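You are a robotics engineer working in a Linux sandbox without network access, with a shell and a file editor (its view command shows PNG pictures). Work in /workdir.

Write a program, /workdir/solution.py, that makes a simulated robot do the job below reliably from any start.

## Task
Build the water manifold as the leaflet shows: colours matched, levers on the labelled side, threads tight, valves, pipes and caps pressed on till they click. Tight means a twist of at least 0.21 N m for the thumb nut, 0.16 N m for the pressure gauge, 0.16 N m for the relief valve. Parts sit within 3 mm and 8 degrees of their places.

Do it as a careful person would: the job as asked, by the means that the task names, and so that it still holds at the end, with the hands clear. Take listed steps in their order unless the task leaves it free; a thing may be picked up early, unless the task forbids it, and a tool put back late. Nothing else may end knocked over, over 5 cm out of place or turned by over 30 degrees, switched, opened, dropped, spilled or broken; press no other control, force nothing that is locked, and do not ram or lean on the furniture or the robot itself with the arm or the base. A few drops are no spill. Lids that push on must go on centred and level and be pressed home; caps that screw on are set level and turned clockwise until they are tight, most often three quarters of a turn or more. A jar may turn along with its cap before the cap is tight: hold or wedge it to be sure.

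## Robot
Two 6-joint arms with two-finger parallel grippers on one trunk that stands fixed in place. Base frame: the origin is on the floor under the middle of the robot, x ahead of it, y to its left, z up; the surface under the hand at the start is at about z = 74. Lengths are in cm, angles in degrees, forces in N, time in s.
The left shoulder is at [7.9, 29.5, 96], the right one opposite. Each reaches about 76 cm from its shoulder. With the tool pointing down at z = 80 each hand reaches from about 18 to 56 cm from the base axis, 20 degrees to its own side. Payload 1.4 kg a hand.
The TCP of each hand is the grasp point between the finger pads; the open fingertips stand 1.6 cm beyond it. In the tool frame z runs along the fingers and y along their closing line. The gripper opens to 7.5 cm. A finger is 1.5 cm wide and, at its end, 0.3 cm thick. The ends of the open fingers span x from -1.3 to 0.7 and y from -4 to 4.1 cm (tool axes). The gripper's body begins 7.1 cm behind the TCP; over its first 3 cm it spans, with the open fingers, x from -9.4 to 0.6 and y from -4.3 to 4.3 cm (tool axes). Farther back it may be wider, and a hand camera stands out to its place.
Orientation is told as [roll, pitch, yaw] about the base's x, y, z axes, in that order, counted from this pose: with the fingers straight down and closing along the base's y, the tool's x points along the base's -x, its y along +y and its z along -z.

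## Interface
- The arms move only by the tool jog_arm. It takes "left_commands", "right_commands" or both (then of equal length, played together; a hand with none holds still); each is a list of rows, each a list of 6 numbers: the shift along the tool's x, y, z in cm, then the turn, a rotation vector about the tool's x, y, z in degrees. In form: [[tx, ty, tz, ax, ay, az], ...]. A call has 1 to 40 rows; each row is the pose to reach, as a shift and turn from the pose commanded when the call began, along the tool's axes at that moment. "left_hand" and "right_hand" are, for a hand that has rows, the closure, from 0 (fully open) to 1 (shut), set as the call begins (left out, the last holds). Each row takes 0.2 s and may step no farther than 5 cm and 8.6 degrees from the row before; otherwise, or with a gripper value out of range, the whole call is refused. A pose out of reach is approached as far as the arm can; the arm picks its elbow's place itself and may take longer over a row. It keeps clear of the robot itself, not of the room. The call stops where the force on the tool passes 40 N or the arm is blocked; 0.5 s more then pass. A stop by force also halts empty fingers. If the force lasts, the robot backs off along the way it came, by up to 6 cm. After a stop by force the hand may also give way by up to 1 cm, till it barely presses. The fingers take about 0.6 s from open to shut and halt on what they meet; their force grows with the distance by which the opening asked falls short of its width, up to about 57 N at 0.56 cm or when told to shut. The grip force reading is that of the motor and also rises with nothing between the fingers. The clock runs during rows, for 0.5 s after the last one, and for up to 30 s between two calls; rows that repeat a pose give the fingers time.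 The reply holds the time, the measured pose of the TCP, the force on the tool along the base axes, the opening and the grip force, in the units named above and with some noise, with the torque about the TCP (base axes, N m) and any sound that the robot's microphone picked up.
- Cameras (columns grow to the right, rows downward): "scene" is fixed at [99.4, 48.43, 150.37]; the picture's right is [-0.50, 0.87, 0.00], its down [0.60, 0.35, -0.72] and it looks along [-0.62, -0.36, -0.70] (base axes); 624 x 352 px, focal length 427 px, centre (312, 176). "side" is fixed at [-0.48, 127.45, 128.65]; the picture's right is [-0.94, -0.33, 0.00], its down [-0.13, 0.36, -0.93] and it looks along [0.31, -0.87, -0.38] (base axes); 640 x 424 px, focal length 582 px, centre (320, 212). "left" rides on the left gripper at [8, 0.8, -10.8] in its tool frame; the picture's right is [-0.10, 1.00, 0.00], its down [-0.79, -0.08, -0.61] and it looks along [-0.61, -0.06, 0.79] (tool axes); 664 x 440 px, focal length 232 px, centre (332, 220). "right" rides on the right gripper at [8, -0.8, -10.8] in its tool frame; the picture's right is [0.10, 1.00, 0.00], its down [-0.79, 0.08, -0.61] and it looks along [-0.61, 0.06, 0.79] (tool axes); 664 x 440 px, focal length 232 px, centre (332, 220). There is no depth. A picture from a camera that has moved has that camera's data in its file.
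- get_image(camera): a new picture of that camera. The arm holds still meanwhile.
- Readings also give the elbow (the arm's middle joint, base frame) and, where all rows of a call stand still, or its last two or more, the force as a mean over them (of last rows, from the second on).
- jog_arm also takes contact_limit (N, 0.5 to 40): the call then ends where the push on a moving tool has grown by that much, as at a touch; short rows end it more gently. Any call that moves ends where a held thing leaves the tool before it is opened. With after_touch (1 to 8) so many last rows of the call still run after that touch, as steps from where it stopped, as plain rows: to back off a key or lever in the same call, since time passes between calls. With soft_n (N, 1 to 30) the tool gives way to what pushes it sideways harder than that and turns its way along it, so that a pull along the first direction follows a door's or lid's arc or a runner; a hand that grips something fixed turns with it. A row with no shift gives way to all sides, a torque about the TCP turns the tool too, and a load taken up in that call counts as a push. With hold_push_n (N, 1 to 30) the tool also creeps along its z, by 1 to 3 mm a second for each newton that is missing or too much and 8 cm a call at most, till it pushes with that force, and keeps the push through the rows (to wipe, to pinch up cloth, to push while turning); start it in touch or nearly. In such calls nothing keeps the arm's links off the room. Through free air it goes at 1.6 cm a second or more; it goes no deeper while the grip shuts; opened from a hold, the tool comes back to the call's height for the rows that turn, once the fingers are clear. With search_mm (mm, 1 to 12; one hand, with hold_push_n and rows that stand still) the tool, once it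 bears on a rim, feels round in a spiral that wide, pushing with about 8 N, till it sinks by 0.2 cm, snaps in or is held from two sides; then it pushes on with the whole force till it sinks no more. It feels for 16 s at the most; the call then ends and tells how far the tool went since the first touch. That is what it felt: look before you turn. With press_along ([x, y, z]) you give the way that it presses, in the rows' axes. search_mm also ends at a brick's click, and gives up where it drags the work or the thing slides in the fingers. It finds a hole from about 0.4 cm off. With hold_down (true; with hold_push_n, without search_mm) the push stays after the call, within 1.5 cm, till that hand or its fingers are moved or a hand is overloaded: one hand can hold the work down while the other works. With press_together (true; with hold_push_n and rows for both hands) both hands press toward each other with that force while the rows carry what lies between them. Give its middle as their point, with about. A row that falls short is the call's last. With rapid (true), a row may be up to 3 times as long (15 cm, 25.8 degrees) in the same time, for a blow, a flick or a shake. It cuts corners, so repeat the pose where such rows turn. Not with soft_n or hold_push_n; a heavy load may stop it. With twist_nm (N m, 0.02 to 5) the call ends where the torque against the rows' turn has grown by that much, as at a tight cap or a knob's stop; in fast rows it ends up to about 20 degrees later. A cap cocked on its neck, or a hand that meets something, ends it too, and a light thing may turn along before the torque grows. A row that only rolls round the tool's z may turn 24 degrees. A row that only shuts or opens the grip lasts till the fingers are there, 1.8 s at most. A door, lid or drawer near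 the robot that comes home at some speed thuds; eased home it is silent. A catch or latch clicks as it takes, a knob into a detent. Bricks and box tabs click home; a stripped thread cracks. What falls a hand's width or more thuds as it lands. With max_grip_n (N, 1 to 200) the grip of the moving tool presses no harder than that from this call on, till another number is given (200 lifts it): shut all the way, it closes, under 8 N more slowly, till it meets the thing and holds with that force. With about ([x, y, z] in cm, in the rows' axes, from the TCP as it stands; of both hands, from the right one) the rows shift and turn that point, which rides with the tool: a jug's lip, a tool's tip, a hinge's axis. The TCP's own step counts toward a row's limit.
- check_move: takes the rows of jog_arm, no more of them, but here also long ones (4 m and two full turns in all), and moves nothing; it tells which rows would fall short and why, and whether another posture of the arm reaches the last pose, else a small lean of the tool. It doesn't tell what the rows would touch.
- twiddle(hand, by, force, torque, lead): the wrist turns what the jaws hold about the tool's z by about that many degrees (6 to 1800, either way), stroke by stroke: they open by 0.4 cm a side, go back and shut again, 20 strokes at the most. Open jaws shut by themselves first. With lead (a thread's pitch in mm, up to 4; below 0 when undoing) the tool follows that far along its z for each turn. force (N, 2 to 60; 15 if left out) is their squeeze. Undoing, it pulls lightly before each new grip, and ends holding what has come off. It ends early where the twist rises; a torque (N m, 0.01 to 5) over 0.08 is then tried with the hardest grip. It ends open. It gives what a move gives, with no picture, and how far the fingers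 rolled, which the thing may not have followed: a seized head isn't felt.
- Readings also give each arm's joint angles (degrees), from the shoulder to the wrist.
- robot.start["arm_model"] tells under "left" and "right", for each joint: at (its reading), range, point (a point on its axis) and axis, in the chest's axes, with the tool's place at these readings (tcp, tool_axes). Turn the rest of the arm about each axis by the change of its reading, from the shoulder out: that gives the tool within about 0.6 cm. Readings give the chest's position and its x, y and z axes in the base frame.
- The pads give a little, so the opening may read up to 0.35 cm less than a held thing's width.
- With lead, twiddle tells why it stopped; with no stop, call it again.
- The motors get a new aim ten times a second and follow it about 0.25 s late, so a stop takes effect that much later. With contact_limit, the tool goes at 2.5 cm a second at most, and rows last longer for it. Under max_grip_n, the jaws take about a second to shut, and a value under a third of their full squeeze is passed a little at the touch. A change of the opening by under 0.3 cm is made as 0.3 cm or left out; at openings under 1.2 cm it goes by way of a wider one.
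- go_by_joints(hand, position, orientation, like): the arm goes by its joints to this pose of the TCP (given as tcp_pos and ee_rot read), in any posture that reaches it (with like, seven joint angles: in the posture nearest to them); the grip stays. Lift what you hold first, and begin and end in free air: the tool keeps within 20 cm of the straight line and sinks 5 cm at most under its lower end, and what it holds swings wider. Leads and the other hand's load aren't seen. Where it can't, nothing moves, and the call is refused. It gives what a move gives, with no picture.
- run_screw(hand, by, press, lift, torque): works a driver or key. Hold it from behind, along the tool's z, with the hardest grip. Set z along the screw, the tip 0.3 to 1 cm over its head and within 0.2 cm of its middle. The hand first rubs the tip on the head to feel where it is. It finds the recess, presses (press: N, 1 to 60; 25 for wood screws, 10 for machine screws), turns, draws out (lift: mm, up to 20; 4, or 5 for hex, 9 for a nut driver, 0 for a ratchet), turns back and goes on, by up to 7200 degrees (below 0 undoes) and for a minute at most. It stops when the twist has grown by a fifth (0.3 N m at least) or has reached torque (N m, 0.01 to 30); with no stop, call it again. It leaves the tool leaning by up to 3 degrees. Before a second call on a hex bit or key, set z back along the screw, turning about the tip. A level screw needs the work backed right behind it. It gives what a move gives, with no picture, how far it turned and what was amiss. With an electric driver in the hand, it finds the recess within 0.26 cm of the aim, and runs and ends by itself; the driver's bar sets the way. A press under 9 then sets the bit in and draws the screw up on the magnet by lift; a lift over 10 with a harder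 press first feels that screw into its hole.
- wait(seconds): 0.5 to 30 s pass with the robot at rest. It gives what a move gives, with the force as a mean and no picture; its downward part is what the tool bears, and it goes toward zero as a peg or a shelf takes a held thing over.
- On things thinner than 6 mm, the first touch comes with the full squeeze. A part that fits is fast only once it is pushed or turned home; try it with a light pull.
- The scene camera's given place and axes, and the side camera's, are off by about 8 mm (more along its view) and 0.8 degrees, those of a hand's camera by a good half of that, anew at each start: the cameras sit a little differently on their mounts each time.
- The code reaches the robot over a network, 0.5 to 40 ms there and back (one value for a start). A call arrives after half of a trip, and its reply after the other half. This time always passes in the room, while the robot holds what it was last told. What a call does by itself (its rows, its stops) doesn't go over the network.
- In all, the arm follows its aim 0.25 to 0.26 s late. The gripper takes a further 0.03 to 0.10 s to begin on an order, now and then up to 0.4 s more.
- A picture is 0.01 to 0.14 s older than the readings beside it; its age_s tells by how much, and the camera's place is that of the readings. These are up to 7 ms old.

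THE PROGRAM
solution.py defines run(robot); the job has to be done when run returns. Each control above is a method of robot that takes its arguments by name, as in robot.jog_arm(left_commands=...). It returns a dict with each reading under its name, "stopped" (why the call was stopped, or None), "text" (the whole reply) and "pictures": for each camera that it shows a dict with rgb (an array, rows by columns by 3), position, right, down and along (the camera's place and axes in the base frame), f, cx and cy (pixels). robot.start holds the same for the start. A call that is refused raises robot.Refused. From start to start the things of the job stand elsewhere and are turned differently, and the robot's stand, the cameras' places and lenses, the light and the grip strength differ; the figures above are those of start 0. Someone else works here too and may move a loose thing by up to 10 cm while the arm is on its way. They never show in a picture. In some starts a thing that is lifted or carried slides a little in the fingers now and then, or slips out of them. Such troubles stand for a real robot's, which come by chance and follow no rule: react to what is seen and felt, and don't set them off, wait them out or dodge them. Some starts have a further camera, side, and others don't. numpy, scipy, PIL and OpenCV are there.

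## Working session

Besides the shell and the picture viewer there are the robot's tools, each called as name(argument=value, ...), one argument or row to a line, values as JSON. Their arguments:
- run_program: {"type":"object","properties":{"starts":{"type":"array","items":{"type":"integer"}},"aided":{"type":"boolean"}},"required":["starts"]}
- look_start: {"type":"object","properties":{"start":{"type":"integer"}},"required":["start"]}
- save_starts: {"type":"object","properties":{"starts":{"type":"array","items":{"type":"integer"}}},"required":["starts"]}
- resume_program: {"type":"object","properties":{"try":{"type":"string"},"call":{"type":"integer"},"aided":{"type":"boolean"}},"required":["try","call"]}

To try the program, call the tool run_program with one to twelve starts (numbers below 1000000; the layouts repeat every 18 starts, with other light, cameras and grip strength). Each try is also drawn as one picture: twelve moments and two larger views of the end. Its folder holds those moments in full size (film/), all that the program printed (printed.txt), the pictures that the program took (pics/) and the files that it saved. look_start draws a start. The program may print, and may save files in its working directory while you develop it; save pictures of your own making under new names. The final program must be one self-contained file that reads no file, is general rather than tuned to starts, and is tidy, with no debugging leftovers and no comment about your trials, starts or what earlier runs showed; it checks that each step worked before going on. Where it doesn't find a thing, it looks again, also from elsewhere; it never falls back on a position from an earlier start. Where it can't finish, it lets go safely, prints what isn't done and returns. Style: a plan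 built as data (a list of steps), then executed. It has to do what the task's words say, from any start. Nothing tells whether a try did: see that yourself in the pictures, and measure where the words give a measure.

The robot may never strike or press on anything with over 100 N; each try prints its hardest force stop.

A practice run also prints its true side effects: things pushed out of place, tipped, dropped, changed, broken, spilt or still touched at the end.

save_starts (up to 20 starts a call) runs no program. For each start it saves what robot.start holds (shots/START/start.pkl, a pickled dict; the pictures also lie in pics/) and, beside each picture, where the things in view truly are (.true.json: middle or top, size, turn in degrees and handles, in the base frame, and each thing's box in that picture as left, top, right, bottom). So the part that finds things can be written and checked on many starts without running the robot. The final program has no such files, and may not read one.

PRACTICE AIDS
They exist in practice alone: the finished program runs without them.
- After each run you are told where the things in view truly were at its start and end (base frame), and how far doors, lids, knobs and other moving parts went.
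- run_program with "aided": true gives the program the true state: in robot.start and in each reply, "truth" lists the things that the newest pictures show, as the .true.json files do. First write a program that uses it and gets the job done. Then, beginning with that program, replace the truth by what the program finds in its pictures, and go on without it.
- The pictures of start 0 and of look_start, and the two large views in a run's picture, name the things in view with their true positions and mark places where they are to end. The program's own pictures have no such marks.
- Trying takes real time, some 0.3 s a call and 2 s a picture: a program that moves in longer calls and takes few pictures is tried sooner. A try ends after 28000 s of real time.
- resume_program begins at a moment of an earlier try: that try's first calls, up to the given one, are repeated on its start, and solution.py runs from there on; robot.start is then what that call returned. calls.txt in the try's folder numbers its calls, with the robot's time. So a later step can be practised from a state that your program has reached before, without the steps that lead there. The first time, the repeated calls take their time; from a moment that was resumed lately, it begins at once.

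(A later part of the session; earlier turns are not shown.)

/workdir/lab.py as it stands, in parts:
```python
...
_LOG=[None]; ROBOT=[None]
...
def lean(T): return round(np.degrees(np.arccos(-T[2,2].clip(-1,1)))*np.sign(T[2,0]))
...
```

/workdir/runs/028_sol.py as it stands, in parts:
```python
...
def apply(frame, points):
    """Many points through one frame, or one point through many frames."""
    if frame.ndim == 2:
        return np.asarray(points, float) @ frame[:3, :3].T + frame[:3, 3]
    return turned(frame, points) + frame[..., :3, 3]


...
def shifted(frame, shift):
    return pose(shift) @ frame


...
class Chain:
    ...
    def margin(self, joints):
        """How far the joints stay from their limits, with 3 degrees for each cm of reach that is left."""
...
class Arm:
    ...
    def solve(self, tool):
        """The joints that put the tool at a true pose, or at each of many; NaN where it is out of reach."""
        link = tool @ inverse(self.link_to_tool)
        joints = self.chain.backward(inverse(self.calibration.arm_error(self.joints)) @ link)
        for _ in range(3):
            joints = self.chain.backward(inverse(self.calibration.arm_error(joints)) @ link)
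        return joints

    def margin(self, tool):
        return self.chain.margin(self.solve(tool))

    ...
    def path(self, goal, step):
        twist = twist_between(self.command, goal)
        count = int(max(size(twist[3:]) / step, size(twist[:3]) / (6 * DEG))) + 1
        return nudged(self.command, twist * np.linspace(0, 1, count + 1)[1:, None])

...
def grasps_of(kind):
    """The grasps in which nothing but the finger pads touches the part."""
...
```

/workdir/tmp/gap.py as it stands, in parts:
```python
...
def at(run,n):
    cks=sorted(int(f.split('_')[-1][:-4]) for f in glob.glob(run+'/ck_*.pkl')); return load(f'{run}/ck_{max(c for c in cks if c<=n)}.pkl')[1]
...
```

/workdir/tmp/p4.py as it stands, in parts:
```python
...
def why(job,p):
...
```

```bash
cd /workdir && cat src/90_job.py
```

```text
# ---------------------------------------------------------------- the job

@dataclass(eq=False)
class Fitting:
    """One part of the leaflet: what goes on what, how far along it and how high over its foot, and how it holds.

    Where the kind is given by colour, the label at the port decides.
    """
    name: str
    kind: object
    base: str
    along: float
    height: float
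    joint: Loose
    port: int = None


ENDS = [("inlet", 1), ("far", -1)]
SLEEVE_ON_STUD, BAR_ON_STUDS = Loose(rise=4.7, entry=0.6), Loose(rise=2.5, entry=0.6)
NUT_THREAD = Threaded(rise=2.08, entry=0.6, pitch=0.125, turns=6, twist=0.21, pace=8 * DEG)
STUB_THREAD = Threaded(rise=1.2, entry=0.3, pitch=0.2, turns=3, twist=0.16, pace=5 * DEG)
VALVE_FIT, PIPE_FIT, CAP_FIT = Snapped(rise=1.5, entry=0.35), Snapped(rise=1.55, entry=0.5), Snapped(rise=1.35, entry=0.35)

# The leaflet's steps in their order. The fittings within one step may be done in any order.
PLAN = [
    [Fitting(f"spacer at the {end} end", SPACER, "plate", k * STUD_SPAN, PLATE_TOP, SLEEVE_ON_STUD) for end, k in ENDS],
    [Fitting("bar", BAR, "plate", 0, PLATE_TOP + SPACER.height, BAR_ON_STUDS)],
    [Fitting(f"thumb nut at the {end} end", NUT, "plate", k * STUD_SPAN, PLATE_TOP + SPACER.height + TAB, NUT_THREAD)
     for end, k in ENDS],
    [Fitting("pressure gauge", GAUGE, "bar", STUB_SPAN, BAR_TOP, STUB_THREAD)],
    [Fitting("relief valve", RELIEF, "bar", -STUB_SPAN, BAR_TOP, STUB_THREAD)],
    [Fitting(f"valve {k + 1}", VALVES, "bar", along, BAR_TOP, VALVE_FIT, k) for k, along in enumerate(PORTS)],
    [Fitting(f"pipe {k + 1}", PIPES, f"valve {k + 1}", 0, 3.45, PIPE_FIT, k) for k in range(len(PORTS))],
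    [Fitting(f"cap {k + 1}", CAP, f"pipe {k + 1}", 0, 5.55, CAP_FIT) for k in range(len(PORTS))],
]
ROUNDS, TRIES = 2, 4
FAULTS = (Trouble, ValueError, IndexError)


class Job:
    """Carries the plan out, and keeps track of what is where."""

    def __init__(self, robot):
        self.scene = Scene()
        self.arms = [Arm(robot, side, self.scene) for side in ("left", "right")]
        self.random = np.random.default_rng(0)
        self.labels, self.tumbled, self.lost_at = None, False, None
        self.parts, self.done, self.fast, self.shunned = {}, set(), set(), {}

    def use(self, arm):
        """Makes room for one arm."""
        for other in self.arms:
            if other is not arm:
                park(other)
        return arm

    def nearer_arm(self, point):
        return min(self.arms, key=lambda arm: size(apply(arm.calibration.foot, arm.chain.points[0]) - point))

    def prepare(self):
        """Calibrates both arms and finds the parts."""
        for arm in self.arms:
            calibrate(self.use(arm), self.scene)
        place_trunk(self.arms, self.scene)
        for _ in range(2):
            if self.scene.missing():
                self.survey(table_places(self.scene))

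    def survey(self, places):
        """Looks over some places of the table: drops the parts that have gone from there and finds the missing ones."""
        scene, shots = self.scene, []
        scene.surveyed = False
        for arm in self.arms:
            own = places[arm.sign * (places[:, 1] - scene.plate[1, 3]) > -3]
            if len(own) > 0.15 * len(places):
                own = scan(self.use(arm), scene, own, self.random)
                if arm.sign not in scene.trays and (tray := search_tray(own, scene, arm.sign)) is not None:
                    scene.trays[arm.sign] = tray
                shots += own
        if shots and not scene.leaflet_seen and (foot := search_leaflet(shots, scene)) is not None:
            scene.leaflet, scene.leaflet_seen = leaflet_at(foot, 1.2), True
        for part in scene.parts:
            views = [] if part.mounted else best_shots(shots, part.centre, 2)
            if views and size(views[0].origin - part.centre) < 36:
                if all(track([view], scene, part, 1.0) is False for view in views):
                    log('  stale', part.kind.name, part.centre)
                    scene.forget(part)
        if shots and scene.missing():
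            scene.parts += find_parts(shots, scene, scene.missing(), places, self.tumbled)
        scene.surveyed = True
        log_survey(self, shots)

    def loose_part(self, kind, goal):
        """The loose part of a kind that is nearest to its goal. Looks for one if none is known."""
        scene, places = self.scene, table_places(self.scene)
        for radius in (13, np.inf, np.inf, None):
            parts = [part for part in scene.parts if part.kind is kind and not part.mounted]
            if self.lost_at is None and parts:
                return min(parts, key=lambda part: size(part.centre - goal[:3, 3]) + 100 * (part.frame[2, 2] < -0.5))
            if radius is None:
                raise Trouble(f"no {kind.name} is to be seen")
            if self.lost_at is not None:
                places, self.lost_at = places[np.linalg.norm((places - self.lost_at)[:, :2], axis=1) < radius], None
            self.survey(places)
            self.tumbled |= kind in scene.missing()
            places = table_places(scene)

    def kind_for(self, fitting):
        if fitting.port is None:
            return fitting.kind
        if self.labels is None:
            bar = self.parts["bar"]
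            self.labels = read_labels(self.use(self.nearer_arm(bar.centre)), bar)
        return fitting.kind[self.labels[fitting.port]]

    def place_for(self, fitting):
        """Where a fitting's part is to sit, upright, in the plate's axes."""
        base = np.eye(4) if fitting.base == "plate" else inverse(self.scene.plate) @ self.parts[fitting.base].frame
        mouth = apply(base, (0, fitting.along, fitting.height + fitting.joint.rise))
        return pose(mouth - Z * fitting.joint.rise, about(Z, heading(base)))

    def fetch(self, fitting, part, goal):
        """Takes a part in a grasp that serves at its goal, setting it down and taking it anew as often as needed."""
        shunned = self.shunned.setdefault(fitting.name, [])
        for _ in range(6):
            carry = plan_carry(self.arms, self.scene, part, goal, fitting.joint, shunned)
            log_carry(fitting, part, carry)
            shunned.append(carry)
            arm = self.use(carry.arm)
            turned_anew = part.mounted and not part.kind.keyed
            part.frame = pose(part.frame[:3, 3], carry.end[:3, :3]) if turned_anew else carry.start
            try:
                reach_down(arm, part, carry.grasp)
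            except Gone:
                if part.mounted:
                    find_plate(arm)
                if not part.mounted or len(shunned) > 2 and fitting.name not in self.fast:
                    self.lose(part, part.centre)
                raise
            if carry.shove:
                self.lose(part, part.centre)
                arm.check(arm.shift((carry.end - carry.start)[:3, 3], 0.5))
                raise Trouble(f"the {part.kind.name} had to be pushed into the open first")
            take_hold(arm, part, carry.grasp)
            if not part.mounted:
                lift(arm)
            if carry.final:
                return carry
            set_down(arm, carry.end)
            shunned.pop()
        raise Trouble(f"the {part.kind.name} does not get nearer to its place")

    def fit(self, fitting):
        """Fetches a fitting's part, puts it on its mate, makes it fast and checks it."""
        scene, joint = self.scene, fitting.joint
        goal = self.place_for(fitting)
        part = self.parts.get(fitting.name) or self.loose_part(self.kind_for(fitting), scene.plate @ goal)
        carry = self.fetch(fitting, part, scene.plate @ goal)
        arm, place, fresh = carry.arm, inverse(scene.plate) @ carry.end, not part.mounted
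        if fresh:
            part.clicked = False
            descent = self.enter(arm, place, joint)
            part.mounted, self.parts[fitting.name] = True, part
        else:
            arm.line(pose(arm.load[:3, 3], carry.end[:3, :3]) @ inverse(arm.hold), twist_nm=0.4)
            descent = Descent(arm, pose([*arm.load[:2, 3], carry.end[2, 3]], carry.end[:3, :3]), joint.rise)
        fast = joint.fasten(arm, descent, fresh)
        let_go(arm)
        self.judge(fitting, part, place, fast, inspect(arm, part, place))

    def judge(self, fitting, part, place, fast, miss):
        """Counts a fitting as done if it felt fast and looks right, or if it has felt fast twice."""
        if miss is None and not (fast and fitting.joint.felt):
            self.lose(part, part.centre)
            raise Trouble(f"the {part.kind.name} is not on its place")
        looks_right = miss is None or size(miss[3:]) < 0.33 and size(miss[:2]) < 7 * DEG and abs(miss[2]) < 6 * DEG
        if not (fast and (looks_right or fitting.name in self.fast) or looks_right and not fitting.joint.felt):
            self.fast |= {fitting.name} if fast else set()
            raise Trouble(f"the {part.kind.name} is not home yet")
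        seat = self.scene.plate @ place
        part.frame = seat if miss is None else nudged(seat, miss * [0, 0, 1, 1, 1, 0])
        self.done.add(fitting.name)

    def enter(self, arm, place, joint):
        """Brings the held part to its mate and feels it in."""
        for _ in range(3):
            descent = Descent(arm, present(arm, place, joint.rise), joint.rise)
            descent.approach()
            if descent.feel_in(joint.entry):
                return descent
            arm.check(arm.shift(3 * Z, 1.0))
        raise Trouble(f"the {arm.held.kind.name} does not find its way in")

    def lose(self, part, near):
        """Notes that a part has to be looked for."""
        self.scene.forget(part)
        self.parts = {name: other for name, other in self.parts.items() if other is not part}
        self.fast &= set(self.parts)
        self.lost_at = near

    def recover(self):
        """Brings the hands back to being empty and clear, whatever has gone wrong."""
        for arm in self.arms:
            if arm.held and arm.held.mounted:
                let_go(arm)
            elif arm.emptied:
                self.lose(arm.held, arm.tool[:3, 3])
                arm.held, self.tumbled = None, True
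            elif arm.held:
                arm.shift(3 * Z, 1.0)
                set_down(arm, plan_stop(self.arms, self.scene, arm))
            if arm.gap_at(arm.joints, self.scene.obstacles(), OPEN) < CLEAR or arm.width < 1:
                arm.play([arm.told] * 2, min(arm.width + 1, OPEN))
                arm.shift(5 * Z, 1.0)

    def do(self, step):
        """Does the fittings of one step; one that keeps failing is tried again after the others."""
        for _, fitting, _ in itertools.product(range(ROUNDS), step, range(TRIES)):
            if fitting.name not in self.done:
                try:
                    log_step(self, fitting)
                    self.fit(fitting)
                except FAULTS as trouble:
                    print(f"{fitting.name}: {trouble}")
                    log_trouble(fitting, trouble)
                    self.tidy_up()
        if any(fitting.name not in self.done for fitting in step):
            raise Trouble("a step failed again and again")

    def tidy_up(self):
        for _ in range(3):
            try:
                return self.recover()
            except FAULTS as trouble:
                print(f"while clearing the hands: {trouble}")
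                log_trouble(None, trouble)

    def finish(self):
        self.tidy_up()
        for arm in self.arms:
            try:
                park(arm)
            except FAULTS as trouble:
                print(trouble)


def run(robot):
    job = Job(robot)
    try:
        job.prepare()
        for step in PLAN:
            job.do(step)
    except FAULTS as trouble:
        print(f"Giving up: {trouble}")
    job.finish()
    left = [fitting.name for step in PLAN for fitting in step if fitting.name not in job.done]
    print(f"Not done: {', '.join(left)}" if left else "The manifold is built.")
```

```bash
cd /workdir && cat tmp/p4.py tmp/p2.py tmp/gap.py; cat tmp/sc1.py | head -60; ls runs | tail -30; nproc; free -g
```

```text
from lab import *
import lab,glob,collections
def first(run):
    cks=sorted(int(f.split('_')[-1][:-4]) for f in glob.glob(run+'/ck_*.pkl')); return load(f'{run}/ck_{cks[0]}.pkl')[1]
def why(job,p):
    sc=job.scene; kind=p.kind
    print(kind.name,'rel',apply(inverse(sc.plate),p.centre),'zrow',p.frame[2,:3], 'rests',[r[2,:3] for r in kind.rests])
    things={'table':[],'trunk':[(TRUNK,sc.trunk)],'leaflet':sc.leaflet,**{f'tray{k}':[(TRAY,f)] for k,f in sc.trays.items()},**{f'pegs{k}':[(PEGS[k],f)] for k,f in sc.trays.items()},**{q.kind.name:[q.body] for q in sc.parts if q is not p}}
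    things={k:Obstacles(v) for k,v in things.items()}; C=collections.Counter()
    for arm in job.arms:
        for g in grasps_of(kind):
            tools=stances(kind,p.frame)@g.frame; c=reach_costs(arm,tools,[0,5])
            for t in tools[np.isfinite(c)]:
                r={k:round(room(arm,t,min(g.span+.8,OPEN),o,5.),2) for k,o in things.items()}
                C[(arm.side,g.width,tuple(k for k,v in r.items() if v<.08) if max(r.values())>0 else 'all')]+=1
    print('  ',dict(C))
if __name__=='__main__':
  lab._LOG[0]=sys.stdout
  for k in STOCK:
    C=collections.defaultdict(list)
    for g in grasps_of(k): C[g.width].append(round(np.degrees(np.arccos(-g.frame[2,2].clip(-1,1)))*np.sign(g.frame[2,0])))
    if 'red' in k.name or 'valve' not in k.name and 'pipe' not in k.name or k is RELIEF: print(k.name,{w:(len(v),sorted(set(map(int,v)))) for w,v in C.items()})
  for run in ['026_start37','026_start39']:
    job=first('runs/'+run)
    for p in job.scene.parts:
        if p.frame[2,2]<.9 and ('valve' in p.kind.name or 'pipe' in p.kind.name): why(job,p)
from lab import *
import glob,lab
def sim(run,verbose=False):
    cks=sorted(int(f.split('_')[-1][:-4]) for f in glob.glob(run+'/ck_*.pkl'))
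    lab.ROBOT[0]=None; lab._LOG[0]=sys.stdout; job=load(f'{run}/ck_{cks[0]}.pkl')[1]; sc=job.scene; job.labels=list(LABELLED); G=inverse(sc.trunk)
    for p in sc.parts:
        if p.kind in VALVES.values() and p.frame[2,2]<.5 and p.frame[2,0]<0:
            r=p.kind.rests[1 if p.frame[2,1]>0 else 2]; R=about(Z,math.atan2(p.frame[1,2],p.frame[0,2])-math.atan2(r[1,2],r[0,2]))@r[:3,:3]
            p.frame=pose(p.centre-R@p.kind.middle,R)
    print(run[-11:],apply(G,sc.plate[:3,3])[:2],[k.name for k in sc.missing()]); T=time.process_time(); hops=0
    for step in PLAN:
        for f in step*2:
            if f.name in job.done: continue
            k=job.kind_for(f); place=job.place_for(f); goal=sc.plate@place
            ps=[p for p in sc.parts if p.kind is k and not p.mounted]
            if not ps: p=Part(k,goal); sc.parts.append(p); out=None
            else:
                p=min(ps,key=lambda p:size(p.centre-goal[:3,3])); out=[]; t=time.process_time(); up=('up' if p.frame[2,2]>.9 else 'ly')+str(apply(G,p.centre)[:2].round())
                try:
                    for hop in range(5):
                        c=plan_carry(job.arms,sc,p,goal,f.joint,[]); out.append(carry_text(c)); p.frame=c.end; hops+=1
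                        if c.final: break
                    else: out.append('LOOP')
                except Trouble as e: out.append('FAIL')
                if verbose or len(out)>1 or 'FAIL' in out or abs(lean(c.end@c.grasp.frame))>35: print('  ',f.name,up,' | '.join(out),round(time.process_time()-t))
                if 'FAIL' in out and not job.shunned.get(f.name): job.shunned[f.name]=1; continue
            p.frame,p.mounted=goal,True; job.parts[f.name]=p; job.done.add(f.name)
    print('   hops',hops,'cpu',round(time.process_time()-T),'rss',rss())
if __name__=='__main__':
    for a in sys.argv[1:]:
        for r in sorted(glob.glob('/workdir/runs/'+a)): sim(r)
from lab import *
import lab,rec,glob
def at(run,n):
    cks=sorted(int(f.split('_')[-1][:-4]) for f in glob.glob(run+'/ck_*.pkl')); return load(f'{run}/ck_{max(c for c in cks if c<=n)}.pkl')[1]
def nearest(arm,sc,skip=(),top=3):
    """closest (gap, thing, ball in tool axes)"""
    B=hand_balls(arm.width); W=placed(arm.tool,B); out=[]
    things=[('trunk',TRUNK,sc.trunk),('plate',PLATE+STUDS,sc.plate),*[('leaflet',*b) for b in sc.leaflet],*[('tray',TRAY+PEGS[k],f) for k,f in sc.trays.items()],*[(p.kind.name,*p.body) for p in sc.parts if p not in skip]]
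    for name,solids,F in things:
        for i,s in enumerate(solids):
            d=s.distance(apply(inverse(F),W[:,:3]))-W[:,3]; k=d.argmin(); out.append((round(float(d[k]),2),f'{name}{i}',B[k,:3].round(1).tolist()))
    k=(W[:,2]-W[:,3]).argmin(); out.append((round(float(W[k,2]-W[k,3]-TABLE),2),'table',B[k,:3].round(1).tolist()))
    return sorted(out)[:top]
def show_gaps(run,side,ns,skip=None):
    run='runs/'+run; job=at(run,ns[0]); arm=job.arms[side=='r']; L={x[0]:x for x in rec.load(run)}; lab._LOG[0]=open('/dev/null','w'); arm.held=None
    for n in ns:
        r=L[n][3]
        if arm.side+'_tcp_pos' not in r: continue
        arm.take(r); sk=[p for p in job.scene.parts if skip and skip in p.kind.name and size(p.centre-arm.tool[:3,3])<4]
        print(n,arm.tool[:3,3],'lean',lean(arm.tool),'yaw',round(heading(arm.tool@pose(rotation=TOOL_DOWN))/DEG),'w',arm.width,nearest(arm,job.scene,sk),r[arm.side+'_ft_force'],r[arm.side+'_moment'],(r['stopped'] or '')[:50])
    return job,L
from lab import *
import re,collections
out,model,chest=pickle.load(open('runs/029_start45/saved.pkl','rb'))
c=collections.Counter(); D=[]
for side,cl,poses,text in out:
    m=re.search(r'row (\d+): ([^;]*); short by ([\d.]+) cm and ([\d.]+)',text)
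    if not m: c[text[:50]]+=1; continue
    c[m[2]]+=1
    if 'body' in m[2]: D.append((side,cl,poses[int(m[1])-1],int(m[1]),float(m[3]),float(m[4])))
print(c)
ch={s:Chain(model[s],np.array(chest)) for s in ('left','right')}
pickle.dump((D,ch),open('tmp/sc.pkl','wb'))
beam=TRUNK[0]
rows=[]
for side,cl,P,row,short,deg in D:
    if row==1: continue
    g=[]
    for w in (7.5,3.0):
        B=hand_balls(w); W=placed(P,B); d=beam.distance(W[:,:3])-W[:,3]; g.append((d.min(),B[d.argmin(),:3]))
    e=Rotation.from_matrix(P[:3,:3]@TOOL_DOWN).as_euler('xyz',degrees=True)
    rows.append((cl,P[2,3],*P[:2,3],*e,short,deg,g[0][0],g[1][0],*g[0][1]))
rows=np.array(rows); np.save('tmp/sc.npy',rows)
for cl in (0,.6):
    for z in np.unique(rows[:,1]):
        r=rows[(rows[:,0]==cl)&(rows[:,1]==z)&(abs(rows[:,3])<40)]
        if len(r): print(cl,z,len(r),'gap open',np.percentile(r[:,9],[0,25,50,75,100]),'gap3',np.percentile(r[:,10],[0,25,50,75,100]),'short',np.percentile(r[:,7],[0,50,100]))
022_start0
023_start0
024_start0
025_start36
025_start37
025_start38
025_start39
025_start40
025_start41
026_sol.py
026_sol_final.py
026_start36
026_start37
026_start39
027_start13
027_start14
027_start15
027_start4
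028_sol.py
028_start42
028_start43
028_start44
028_start45
028_start46
028_start47
028_start48
028_start49
028_start50
028_start51
029_start45
2
               total        used        free      shared  buff/cache   available
Mem:               3           0           3           0           0           3
Swap:              0           0           0
```

```bash
cd /workdir && for s in 42 43 44 45 46 47 48 49 50 51; do echo "=== $s"; grep -E "TROUBLE|GIVING|CRASH|end real" runs/028_start$s/dbg.txt | cut -c1-130 | head -24; done
```

```text
=== 42
[120] checkpoint == spacer at the inlet end real 175 cpu 20 sim 169.6 rss 215
[159] checkpoint == spacer at the far end real 224 cpu 21 sim 223.5 rss 215
[241] checkpoint == thumb nut at the inlet end real 314 cpu 23 sim 307.4 rss 215
[356] checkpoint == thumb nut at the far end real 619 cpu 25 sim 563.6 rss 215
[1234] TROUBLE pipe 3 the white pipe is not home yet 
[1564] checkpoint end real 3848 cpu 68 done 19
=== 43
[120] checkpoint == spacer at the inlet end real 180 cpu 19 sim 176.7 rss 212
[167] checkpoint == spacer at the far end real 232 cpu 20 sim 232.8 rss 212
[257] checkpoint == thumb nut at the inlet end real 324 cpu 23 sim 321.1 rss 212
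[264] TROUBLE thumb nut at the inlet end the thumb nut is not where it was 
[264] checkpoint == thumb nut at the inlet end real 332 cpu 23 sim 330.2 rss 212
[407] checkpoint == thumb nut at the far end real 669 cpu 26 sim 610.8 rss 212
[873] TROUBLE valve 2 the red lever valve is not where it was 
[898] TROUBLE valve 2 the red lever valve is not where it was 
[927] TROUBLE valve 2 the red lever valve is not where it was 
[954] TROUBLE valve 2 the red lever valve is not where it was 
[975] TROUBLE valve 3 no hand can get at the white lever valve 
[975] TROUBLE valve 3 no hand can get at the white lever valve 
[975] TROUBLE valve 3 no hand can get at the white lever valve 
[975] TROUBLE valve 3 no hand can get at the white lever valve 
[975] TROUBLE valve 4 no hand can get at the green lever valve 
[975] TROUBLE valve 4 no hand can get at the green lever valve 
[975] TROUBLE valve 4 no hand can get at the green lever valve 
[975] TROUBLE valve 4 no hand can get at the green lever valve 
[979] TROUBLE valve 2 the red lever valve looks different from near 
[982] TROUBLE valve 2 the red lever valve looks different from near 
[990] TROUBLE valve 2 the red lever valve is not where it was 
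[1019] TROUBLE valve 2 the red lever valve is not where it was 
[1039] TROUBLE valve 3 no hand can get at the white lever valve 
[1039] TROUBLE valve 3 no hand can get at the white lever valve 
=== 44
[180] checkpoint == spacer at the inlet end real 245 cpu 21 sim 265.5 rss 212
[218] checkpoint == spacer at the far end real 284 cpu 23 sim 307.0 rss 212
[309] checkpoint == thumb nut at the inlet end real 390 cpu 26 sim 404.6 rss 212
[525] TROUBLE thumb nut at the inlet end the thumb nut does not find its way in 
[541] checkpoint == thumb nut at the inlet end real 677 cpu 29 sim 624.0 rss 212
[629] checkpoint == thumb nut at the far end real 1097 cpu 31 sim 831.2 rss 212
[1269] TROUBLE valve 4 the fingers do not get down to the green lever valve 
[1289] TROUBLE valve 4 the left hand is held up by something 
[1368] TROUBLE valve 4 the green lever valve looks different from near 
[1388] TROUBLE valve 4 the green lever valve slipped out of the right hand 
[1418] TROUBLE valve 4 the green lever valve is not where it was 
[1470] TROUBLE valve 4 the right hand is held up by something 
[1483] TROUBLE None the right hand is held up by something 
[1511] TROUBLE valve 4 the green lever valve is not where it was 
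[1537] TROUBLE valve 4 the green lever valve is not where it was 
[1537] GIVING UP a step failed again and again
[1538] checkpoint end real 3657 cpu 90 done 10
=== 45
[120] checkpoint == spacer at the inlet end real 181 cpu 19 sim 174.7 rss 207
[156] checkpoint == spacer at the far end real 230 cpu 20 sim 224.0 rss 207
[160] TROUBLE spacer at the far end the left arm was stopped: a row fell short 
[162] checkpoint == spacer at the far end real 237 cpu 22 sim 233.8 rss 207
[166] TROUBLE spacer at the far end the left arm was stopped: a row fell short 
[168] checkpoint == spacer at the far end real 246 cpu 23 sim 244.0 rss 207
[288] checkpoint == thumb nut at the inlet end real 372 cpu 28 sim 369.7 rss 207
[433] checkpoint == thumb nut at the far end real 697 cpu 31 sim 640.6 rss 207
[475] TROUBLE thumb nut at the far end the thumb nut is not where it was 
[477] checkpoint == thumb nut at the far end real 748 cpu 34 sim 694.7 rss 207
[705] TROUBLE relief valve the right arm was stopped: a row fell short 
[711] TROUBLE relief valve the right arm was stopped: a row fell short 
[717] TROUBLE relief valve the right arm was stopped: a row fell short 
[723] TROUBLE relief valve the right arm was stopped: a row fell short 
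[729] TROUBLE relief valve the right arm was stopped: a row fell short 
[735] TROUBLE relief valve the right arm was stopped: a row fell short 
[741] TROUBLE relief valve the right arm was stopped: a row fell short 
[747] TROUBLE relief valve the right arm was stopped: a row fell short 
[749] GIVING UP a step failed again and again
[750] checkpoint end real 1762 cpu 67 done 6
=== 46
[120] checkpoint == spacer at the inlet end real 150 cpu 17 sim 181.1 rss 223
[160] checkpoint == spacer at the far end real 198 cpu 18 sim 232.7 rss 223
[164] TROUBLE spacer at the far end the left arm was stopped: a row fell short 
[166] checkpoint == spacer at the far end real 205 cpu 18 sim 243.0 rss 223
[170] TROUBLE spacer at the far end the left arm was stopped: a row fell short 
[172] checkpoint == spacer at the far end real 209 cpu 19 sim 248.9 rss 223
[176] TROUBLE spacer at the far end the left arm was stopped: a row fell short 
[178] checkpoint == spacer at the far end real 213 cpu 19 sim 254.8 rss 223
[182] TROUBLE spacer at the far end the left arm was stopped: a row fell short 
[184] checkpoint == spacer at the far end real 221 cpu 20 sim 264.7 rss 223
[188] TROUBLE spacer at the far end the left arm was stopped: a row fell short 
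[190] checkpoint == spacer at the far end real 231 cpu 22 sim 278.8 rss 223
[297] checkpoint == thumb nut at the inlet end real 349 cpu 27 sim 391.9 rss 223
[410] checkpoint == thumb nut at the far end real 617 cpu 29 sim 630.2 rss 223
[444] TROUBLE thumb nut at the far end the thumb nut is not where it was 
[446] checkpoint == thumb nut at the far end real 663 cpu 32 sim 680.9 rss 223
[738] TROUBLE pressure gauge the pressure gauge is not home yet 
[756] TROUBLE pressure gauge the fingers lost the pressure gauge 
[765] TROUBLE pressure gauge the pressure gauge is not where it was 
[771] TROUBLE pressure gauge the pressure gauge is not where it was 
[778] TROUBLE pressure gauge the pressure gauge is not where it was 
[785] TROUBLE pressure gauge the pressure gauge is not where it was 
[791] TROUBLE pressure gauge the pressure gauge is not where it was 
[798] TROUBLE pressure gauge the pressure gauge is not where it was 
=== 47
[120] checkpoint == spacer at the inlet end real 164 cpu 19 sim 176.6 rss 208
[165] checkpoint == spacer at the far end real 215 cpu 20 sim 232.2 rss 208
[233] TROUBLE bar the left hand is held up by something 
[292] TROUBLE bar the left hand is held up by something 
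[354] TROUBLE bar the left hand is held up by something 
[364] TROUBLE None the left hand is held up by something 
[375] TROUBLE None the left hand is held up by something 
[385] TROUBLE None the left hand is held up by something 
[416] TROUBLE bar the left hand is held up by something 
[471] TROUBLE bar the left hand is held up by something 
[712] TROUBLE bar the manifold bar does not get nearer to its place 
[925] TROUBLE bar the manifold bar does not get nearer to its place 
[1122] TROUBLE bar the manifold bar does not get nearer to its place 
[1122] GIVING UP a step failed again and again
[1123] checkpoint end real 1420 cpu 42 done 2
=== 48
[120] checkpoint == spacer at the inlet end real 140 cpu 17 sim 172.6 rss 205
[163] checkpoint == spacer at the far end real 184 cpu 18 sim 222.1 rss 205
[247] checkpoint == thumb nut at the inlet end real 272 cpu 20 sim 304.6 rss 205
[388] checkpoint == thumb nut at the far end real 587 cpu 23 sim 569.2 rss 205
[408] TROUBLE thumb nut at the far end the thumb nut slipped out of the left hand 
[410] checkpoint == thumb nut at the far end real 603 cpu 24 sim 591.3 rss 205
[427] TROUBLE thumb nut at the far end the thumb nut is not where it was 
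[427] checkpoint == thumb nut at the far end real 617 cpu 25 sim 610.1 rss 205
[510] TROUBLE thumb nut at the far end the left arm was stopped: stopped in row 1 (left hand): the force on the tool passed its li
[512] checkpoint == thumb nut at the far end real 731 cpu 29 sim 729.4 rss 205
[515] TROUBLE thumb nut at the far end the thumb nut is not where it was 
[515] checkpoint == thumb nut at the far end real 740 cpu 30 sim 738.6 rss 205
[662] TROUBLE thumb nut at the far end the left arm was stopped: stopped in row 1 (left hand): the force on the tool passed its li
[664] checkpoint == thumb nut at the far end real 1009 cpu 37 sim 965.6 rss 205
[667] TROUBLE thumb nut at the far end the thumb nut is not where it was 
[669] checkpoint == thumb nut at the far end real 1022 cpu 38 sim 977.5 rss 205
[1330] TROUBLE valve 4 the green lever valve slipped out of the left hand 
[1729] TROUBLE pipe 2 the red pipe is not on its place 
[1869] TROUBLE pipe 2 no red pipe is to be seen 
[2049] TROUBLE pipe 2 no red pipe is to be seen 
[2229] TROUBLE pipe 2 no red pipe is to be seen 
[2541] TROUBLE pipe 2 no red pipe is to be seen 
[2721] TROUBLE pipe 2 no red pipe is to be seen 
[2901] TROUBLE pipe 2 no red pipe is to be seen 
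=== 49
[120] checkpoint == spacer at the inlet end real 164 cpu 19 sim 176.3 rss 216
[157] checkpoint == spacer at the far end real 209 cpu 20 sim 225.8 rss 216
[250] checkpoint == thumb nut at the inlet end real 310 cpu 23 sim 322.2 rss 216
[390] checkpoint == thumb nut at the far end real 647 cpu 25 sim 587.0 rss 216
[415] TROUBLE thumb nut at the far end the thumb nut slipped out of the left hand 
[417] checkpoint == thumb nut at the far end real 667 cpu 27 sim 614.9 rss 216
[507] TROUBLE thumb nut at the far end the fingers lost the thumb nut 
[510] checkpoint == thumb nut at the far end real 804 cpu 30 sim 721.5 rss 216
[516] TROUBLE thumb nut at the far end the thumb nut is not where it was 
[516] checkpoint == thumb nut at the far end real 818 cpu 31 sim 735.4 rss 216
[650] TROUBLE thumb nut at the far end no thumb nut is to be seen 
[650] checkpoint == thumb nut at the far end real 1044 cpu 38 sim 937.7 rss 216
[830] TROUBLE thumb nut at the far end no thumb nut is to be seen 
[830] checkpoint == thumb nut at the far end real 1360 cpu 46 sim 1215.5 rss 216
[1010] TROUBLE thumb nut at the far end no thumb nut is to be seen 
[1010] checkpoint == thumb nut at the far end real 1588 cpu 55 sim 1493.6 rss 216
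[1190] TROUBLE thumb nut at the far end no thumb nut is to be seen 
[1190] checkpoint == thumb nut at the far end real 1884 cpu 63 sim 1774.2 rss 216
[1370] TROUBLE thumb nut at the far end no thumb nut is to be seen 
[1370] GIVING UP a step failed again and again
[1371] checkpoint end real 2159 cpu 72 done 4
=== 50
[120] checkpoint == spacer at the inlet end real 164 cpu 20 sim 170.4 rss 207
[160] checkpoint == spacer at the far end real 212 cpu 21 sim 223.3 rss 207
[163] TROUBLE spacer at the far end the spacer sleeve is not where it was 
[163] checkpoint == spacer at the far end real 217 cpu 21 sim 229.7 rss 207
[276] checkpoint == thumb nut at the inlet end real 328 cpu 24 sim 336.8 rss 207
[300] TROUBLE thumb nut at the inlet end the left arm cannot reach [44.6 19.3 83.3] 
[314] checkpoint == thumb nut at the inlet end real 370 cpu 26 sim 381.6 rss 207
[456] checkpoint == thumb nut at the far end real 682 cpu 28 sim 651.2 rss 207
[1256] TROUBLE pipe 1 the blue pipe is not home yet 
[1373] TROUBLE pipe 2 the red pipe is not home yet 
[1473] TROUBLE pipe 4 the right hand is held up by something 
[1622] TROUBLE cap 2 the left hand is held up by something 
[1818] checkpoint end real 4147 cpu 77 done 19
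=== 51
[120] checkpoint == spacer at the inlet end real 163 cpu 19 sim 171.9 rss 207
[124] TROUBLE spacer at the inlet end the spacer sleeve is not where it was 
[124] checkpoint == spacer at the inlet end real 172 cpu 20 sim 189.4 rss 207
[173] checkpoint == spacer at the far end real 219 cpu 21 sim 238.1 rss 207
[185] TROUBLE spacer at the far end the left arm was stopped: stopped in row 1 (left hand): the force on the tool passed its limit
[187] checkpoint == spacer at the far end real 234 cpu 21 sim 253.9 rss 207
[238] TROUBLE bar the manifold bar had to be pushed into the open first 
[276] TROUBLE bar the manifold bar had to be pushed into the open first 
[294] TROUBLE bar no hand can get at the manifold bar 
[294] TROUBLE bar no hand can get at the manifold bar 
[294] TROUBLE bar no hand can get at the manifold bar 
[294] TROUBLE bar no hand can get at the manifold bar 
[294] TROUBLE bar no hand can get at the manifold bar 
[294] TROUBLE bar no hand can get at the manifold bar 
[294] GIVING UP a step failed again and again
[295] checkpoint end real 353 cpu 29 done 2
```

```bash
cd /workdir && cat > tmp/far.py <<'E'
import sys; sys.path.insert(0,'tmp')
from gap import *
from p4 import why
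lab._LOG[0]=sys.stdout
job=at('runs/028_start43',976); sc=job.scene
for p in sc.parts:
    if 'valve' in p.kind.name and not p.mounted:
        why(job,p)
        arm=job.arms[0]
        print(' centre',p.centre,'axis',p.frame[:3,2],'x',p.frame[:3,0],'foot',apply(arm.calibration.foot,arm.chain.points[0]))
        rows=[]
        for g in grasps_of(p.kind):
            t=p.frame@g.frame
            if abs(t[2,1])<.3 and t[2,2]<.2:
                j=arm.solve(shifted(t,[0*Z,5*Z])); lowest=(t[2,:3]@LOWEST[:,:3].T-LOWEST[:,3]).min()+t[2,3]
                rows.append((g.width,lean(t),round(t[2,1],2),round(lowest-TABLE,2),(arm.chain.margin(j)/DEG).round(1),(j[0]/DEG).round()))
        for r in rows: print('   ',*r)
        
E
./py tmp/far.py | cut -c1-150 | head -120
```

```text
white lever valve rel [17.43 26.63  1.29] zrow [ 0.28 -0.96  0.  ] rests [array([0., 0., 1.]), array([0.28, 0.96, 0.  ]), array([ 0.28, -0.96,  0.  ])
   {}
 centre [64.2  41.66 75.29] axis [0.9  0.43 0.  ] x [ 0.41 -0.87  0.28] foot [ 6.69 30.06 91.8 ]
    3.42 -25 -0.28 -0.27 [-57.3 -57.3] [nan nan nan nan nan nan]
    3.42 -22 -0.28 -0.27 [-57.3 -57.3] [nan nan nan nan nan nan]
    3.42 -19 -0.28 -0.27 [-57.3 -57.3] [nan nan nan nan nan nan]
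    3.42 -17 -0.28 -0.25 [-57.3 -57.3] [nan nan nan nan nan nan]
    3.42 -16 -0.28 -0.18 [-57.3 -57.3] [nan nan nan nan nan nan]
    3.42 17 -0.28 -0.21 [-57.3 -57.3] [nan nan nan nan nan nan]
    3.42 19 -0.28 -0.24 [-57.3 -57.3] [nan nan nan nan nan nan]
    3.42 22 -0.28 -0.27 [-57.3 -57.3] [nan nan nan nan nan nan]
    3.42 25 -0.28 -0.27 [-57.3 -57.3] [nan nan nan nan nan nan]
    3.42 29 -0.28 -0.27 [-57.3 -57.3] [nan nan nan nan nan nan]
    3.42 34 -0.28 -0.28 [-57.3 -57.3] [nan nan nan nan nan nan]
    3.42 38 -0.28 -0.31 [-57.3 -57.3] [nan nan nan nan nan nan]
    3.42 43 -0.28 -1.24 [-57.3 -57.3] [nan nan nan nan nan nan]
    3.42 47 -0.28 -2.16 [-57.3 -57.3] [nan nan nan nan nan nan]
    3.42 52 -0.28 -3.05 [-57.3 -57.3] [nan nan nan nan nan nan]
    3.42 57 -0.28 -3.92 [-57.3 -57.3] [nan nan nan nan nan nan]
    3.42 61 -0.28 -4.82 [-57.3 -57.3] [nan nan nan nan nan nan]
    3.42 66 -0.28 -5.71 [-57.3 -57.3] [nan nan nan nan nan nan]
    3.42 71 -0.28 -6.56 [-57.3 -57.3] [nan nan nan nan nan nan]
    3.42 76 -0.28 -7.37 [-57.3 -57.3] [nan nan nan nan nan nan]
    3.42 80 -0.28 -8.13 [-57.3 -57.3] [nan nan nan nan nan nan]
    3.42 85 -0.28 -8.83 [-57.3 -57.3] [nan nan nan nan nan nan]
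    3.42 90 -0.28 -9.47 [-57.3 -57.3] [nan nan nan nan nan nan]
    3.42 95 -0.28 -10.26 [-57.3 -57.3] [nan nan nan nan nan nan]
    3.42 100 -0.28 -10.98 [-57.3 -57.3] [nan nan nan nan nan nan]
    3.42 -100 0.28 -12.4 [-57.3 -57.3] [nan nan nan nan nan nan]
    3.42 -95 0.28 -11.46 [-57.3 -57.3] [nan nan nan nan nan nan]
    3.42 -90 0.28 -10.46 [-57.3 -57.3] [nan nan nan nan nan nan]
    3.42 -85 0.28 -9.38 [-57.3 -57.3] [nan nan nan nan nan nan]
    3.42 -80 0.28 -8.25 [-57.3 -57.3] [nan nan nan nan nan nan]
    3.42 -76 0.28 -7.07 [-57.3 -57.3] [nan nan nan nan nan nan]
    3.42 -71 0.28 -5.85 [-57.3 -57.3] [nan nan nan nan nan nan]
    3.42 -66 0.28 -4.6 [-57.3 -57.3] [nan nan nan nan nan nan]
    3.42 -61 0.28 -3.33 [-57.3 -57.3] [nan nan nan nan nan nan]
    3.42 -57 0.28 -2.05 [-57.3 -57.3] [nan nan nan nan nan nan]
    3.42 -52 0.28 -0.77 [-57.3 -57.3] [nan nan nan nan nan nan]
    3.42 -47 0.28 -0.27 [-57.3 -57.3] [nan nan nan nan nan nan]
    3.42 -43 0.28 -0.27 [-57.3 -57.3] [nan nan nan nan nan nan]
    3.42 -38 0.28 -0.27 [-57.3 -57.3] [nan nan nan nan nan nan]
    3.42 -34 0.28 -0.27 [-57.3 -57.3] [nan nan nan nan nan nan]
    3.42 -29 0.28 -0.27 [-57.3 -57.3] [nan nan nan nan nan nan]
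    3.42 -25 0.28 -0.27 [-57.3 -57.3] [nan nan nan nan nan nan]
    3.42 -22 0.28 -0.27 [-57.3 -57.3] [nan nan nan nan nan nan]
    3.42 -19 0.28 -0.27 [-57.3 -57.3] [nan nan nan nan nan nan]
    3.42 -17 0.28 -0.25 [-57.3 -57.3] [nan nan nan nan nan nan]
    3.42 16 0.28 -0.18 [-57.3 -57.3] [nan nan nan nan nan nan]
    3.42 17 0.28 -0.21 [-51.3 -51.3] [ -16.   73.   42.   56.   76. -169.]
    3.42 19 0.28 -0.24 [-49.6 -49.6] [ -16.   66.   57.   42.   77. -168.]
    3.42 22 0.28 -0.27 [-48. -48.] [ -15.   62.   68.   31.   78. -166.]
    3.42 25 0.28 -0.27 [-46.6 -46.5] [ -15.   59.   76.   20.   80. -165.]
    3.49 -20 0.0 0.49 [-57.3 -57.3] [nan nan nan nan nan nan]
    3.49 -15 0.0 0.49 [-57.3 -57.3] [nan nan nan nan nan nan]
    3.49 -10 0.0 0.49 [-57.3 -57.3] [nan nan nan nan nan nan]
    3.49 -5 0.0 0.52 [-57.3 -57.3] [nan nan nan nan nan nan]
    3.49 0 0.0 0.59 [-57.3 -57.3] [nan nan nan nan nan nan]
    3.49 5 0.0 0.55 [-57.3 -57.3] [nan nan nan nan nan nan]
    3.49 10 0.0 0.52 [-57.3 -57.3] [nan nan nan nan nan nan]
    3.49 15 0.0 0.49 [-57.3 -57.3] [nan nan nan nan nan nan]
    3.49 20 0.0 0.49 [-57.3 -57.3] [nan nan nan nan nan nan]
    3.49 25 0.0 0.49 [-57.3 -57.3] [nan nan nan nan nan nan]
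    3.49 30 0.0 0.49 [-57.3 -57.3] [nan nan nan nan nan nan]
    3.49 35 0.0 0.49 [-57.3 -57.3] [nan nan nan nan nan nan]
    3.49 40 0.0 -0.16 [-57.3 -57.3] [nan nan nan nan nan nan]
    3.49 45 0.0 -1.12 [-57.3 -57.3] [nan nan nan nan nan nan]
    3.49 50 0.0 -2.08 [-57.3 -57.3] [nan nan nan nan nan nan]
    3.49 55 0.0 -2.99 [-57.3 -57.3] [nan nan nan nan nan nan]
    3.49 60 0.0 -3.87 [-57.3 -57.3] [nan nan nan nan nan nan]
    3.49 65 0.0 -4.71 [-57.3 -57.3] [nan nan nan nan nan nan]
    3.49 70 0.0 -5.51 [-57.3 -57.3] [nan nan nan nan nan nan]
    3.49 75 0.0 -6.26 [-57.3 -57.3] [nan nan nan nan nan nan]
    3.49 80 0.0 -6.95 [-57.3 -57.3] [nan nan nan nan nan nan]
    3.49 85 0.0 -7.68 [-57.3 -57.3] [nan nan nan nan nan nan]
    3.49 90 0.0 -8.36 [-57.3 -57.3] [nan nan nan nan nan nan]
    3.49 95 0.0 -9.19 [-57.3 -57.3] [nan nan nan nan nan nan]
    3.49 100 0.0 -9.94 [-57.3 -57.3] [nan nan nan nan nan nan]
    3.49 -100 -0.0 -12.69 [-57.3 -57.3] [nan nan nan nan nan nan]
    3.49 -95 -0.0 -11.71 [-57.3 -57.3] [nan nan nan nan nan nan]
    3.49 -90 -0.0 -10.65 [-57.3 -57.3] [nan nan nan nan nan nan]
    3.49 -85 -0.0 -9.53 [-57.3 -57.3] [nan nan nan nan nan nan]
    3.49 -80 -0.0 -8.34 [-57.3 -57.3] [nan nan nan nan nan nan]
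    3.49 -75 -0.0 -7.11 [-57.3 -57.3] [nan nan nan nan nan nan]
    3.49 -70 -0.0 -5.83 [-57.3 -57.3] [nan nan nan nan nan nan]
    3.49 -65 -0.0 -4.52 [-57.3 -57.3] [nan nan nan nan nan nan]
    3.49 -60 -0.0 -3.19 [-57.3 -57.3] [nan nan nan nan nan nan]
    3.49 -55 -0.0 -1.85 [-57.3 -57.3] [nan nan nan nan nan nan]
    3.49 -50 -0.0 -0.51 [-57.3 -57.3] [nan nan nan nan nan nan]
    3.49 -45 -0.0 0.49 [-57.3 -57.3] [nan nan nan nan nan nan]
    3.49 -40 -0.0 0.49 [-57.3 -57.3] [nan nan nan nan nan nan]
    3.49 -35 -0.0 0.49 [-57.3 -57.3] [nan nan nan nan nan nan]
    3.49 -30 -0.0 0.49 [-57.3 -57.3] [nan nan nan nan nan nan]
    3.49 -25 -0.0 0.49 [-57.3 -57.3] [nan nan nan nan nan nan]
    3.49 -20 -0.0 0.49 [-57.3 -57.3] [nan nan nan nan nan nan]
    3.49 -15 -0.0 0.49 [-57.3 -57.3] [nan nan nan nan nan nan]
    3.49 -10 -0.0 0.49 [-57.3 -57.3] [nan nan nan nan nan nan]
    3.49 -5 -0.0 0.52 [-57.3 -57.3] [nan nan nan nan nan nan]
    3.49 0 -0.0 0.59 [-57.3 -57.3] [nan nan nan nan nan nan]
    3.49 5 -0.0 0.55 [-57.3 -57.3] [nan nan nan nan nan nan]
    3.49 10 -0.0 0.52 [-48. -48.] [ -11.   70.   47.   52.   93. -166.]
    3.49 15 -0.0 0.49 [-47.9 -47.9] [ -11.   65.   60.   40.   95. -166.]
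    3.49 20 -0.0 0.49 [-47.9 -47.9] [ -10.   61.   70.   29.   96. -166.]
    5.0 -12 0.0 0.57 [-57.3 -57.3] [nan nan nan nan nan nan]
    5.0 -2 0.0 0.71 [-57.3 -57.3] [nan nan nan nan nan nan]
    5.0 8 0.0 0.68 [-57.3 -57.3] [nan nan nan nan nan nan]
    5.0 18 0.0 0.62 [-57.3 -57.3] [nan nan nan nan nan nan]
    5.0 28 0.0 0.58 [-57.3 -57.3] [nan nan nan nan nan nan]
    5.0 38 0.0 0.29 [-57.3 -57.3] [nan nan nan nan nan nan]
    5.0 48 0.0 -1.62 [-57.3 -57.3] [nan nan nan nan nan nan]
    5.0 58 0.0 -3.45 [-57.3 -57.3] [nan nan nan nan nan nan]
    5.0 68 0.0 -5.15 [-57.3 -57.3] [nan nan nan nan nan nan]
    5.0 78 0.0 -6.66 [-57.3 -57.3] [nan nan nan nan nan nan]
    5.0 88 0.0 -8.1 [-57.3 -57.3] [nan nan nan nan nan nan]
    5.0 92 -0.0 -8.7 [-57.3 -57.3] [nan nan nan nan nan nan]
    5.0 98 0.0 -9.68 [-57.3 -57.3] [nan nan nan nan nan nan]
    5.0 82 -0.0 -7.23 [-57.3 -57.3] [nan nan nan nan nan nan]
    5.0 72 -0.0 -5.77 [-57.3 -57.3] [nan nan nan nan nan nan]
    5.0 62 -0.0 -4.14 [-57.3 -57.3] [nan nan nan nan nan nan]
    5.0 52 -0.0 -2.35 [-57.3 -57.3] [nan nan nan nan nan nan]Exception ignored on flushing sys.stdout:
BrokenPipeError: [Errno 32] Broken pipe
```

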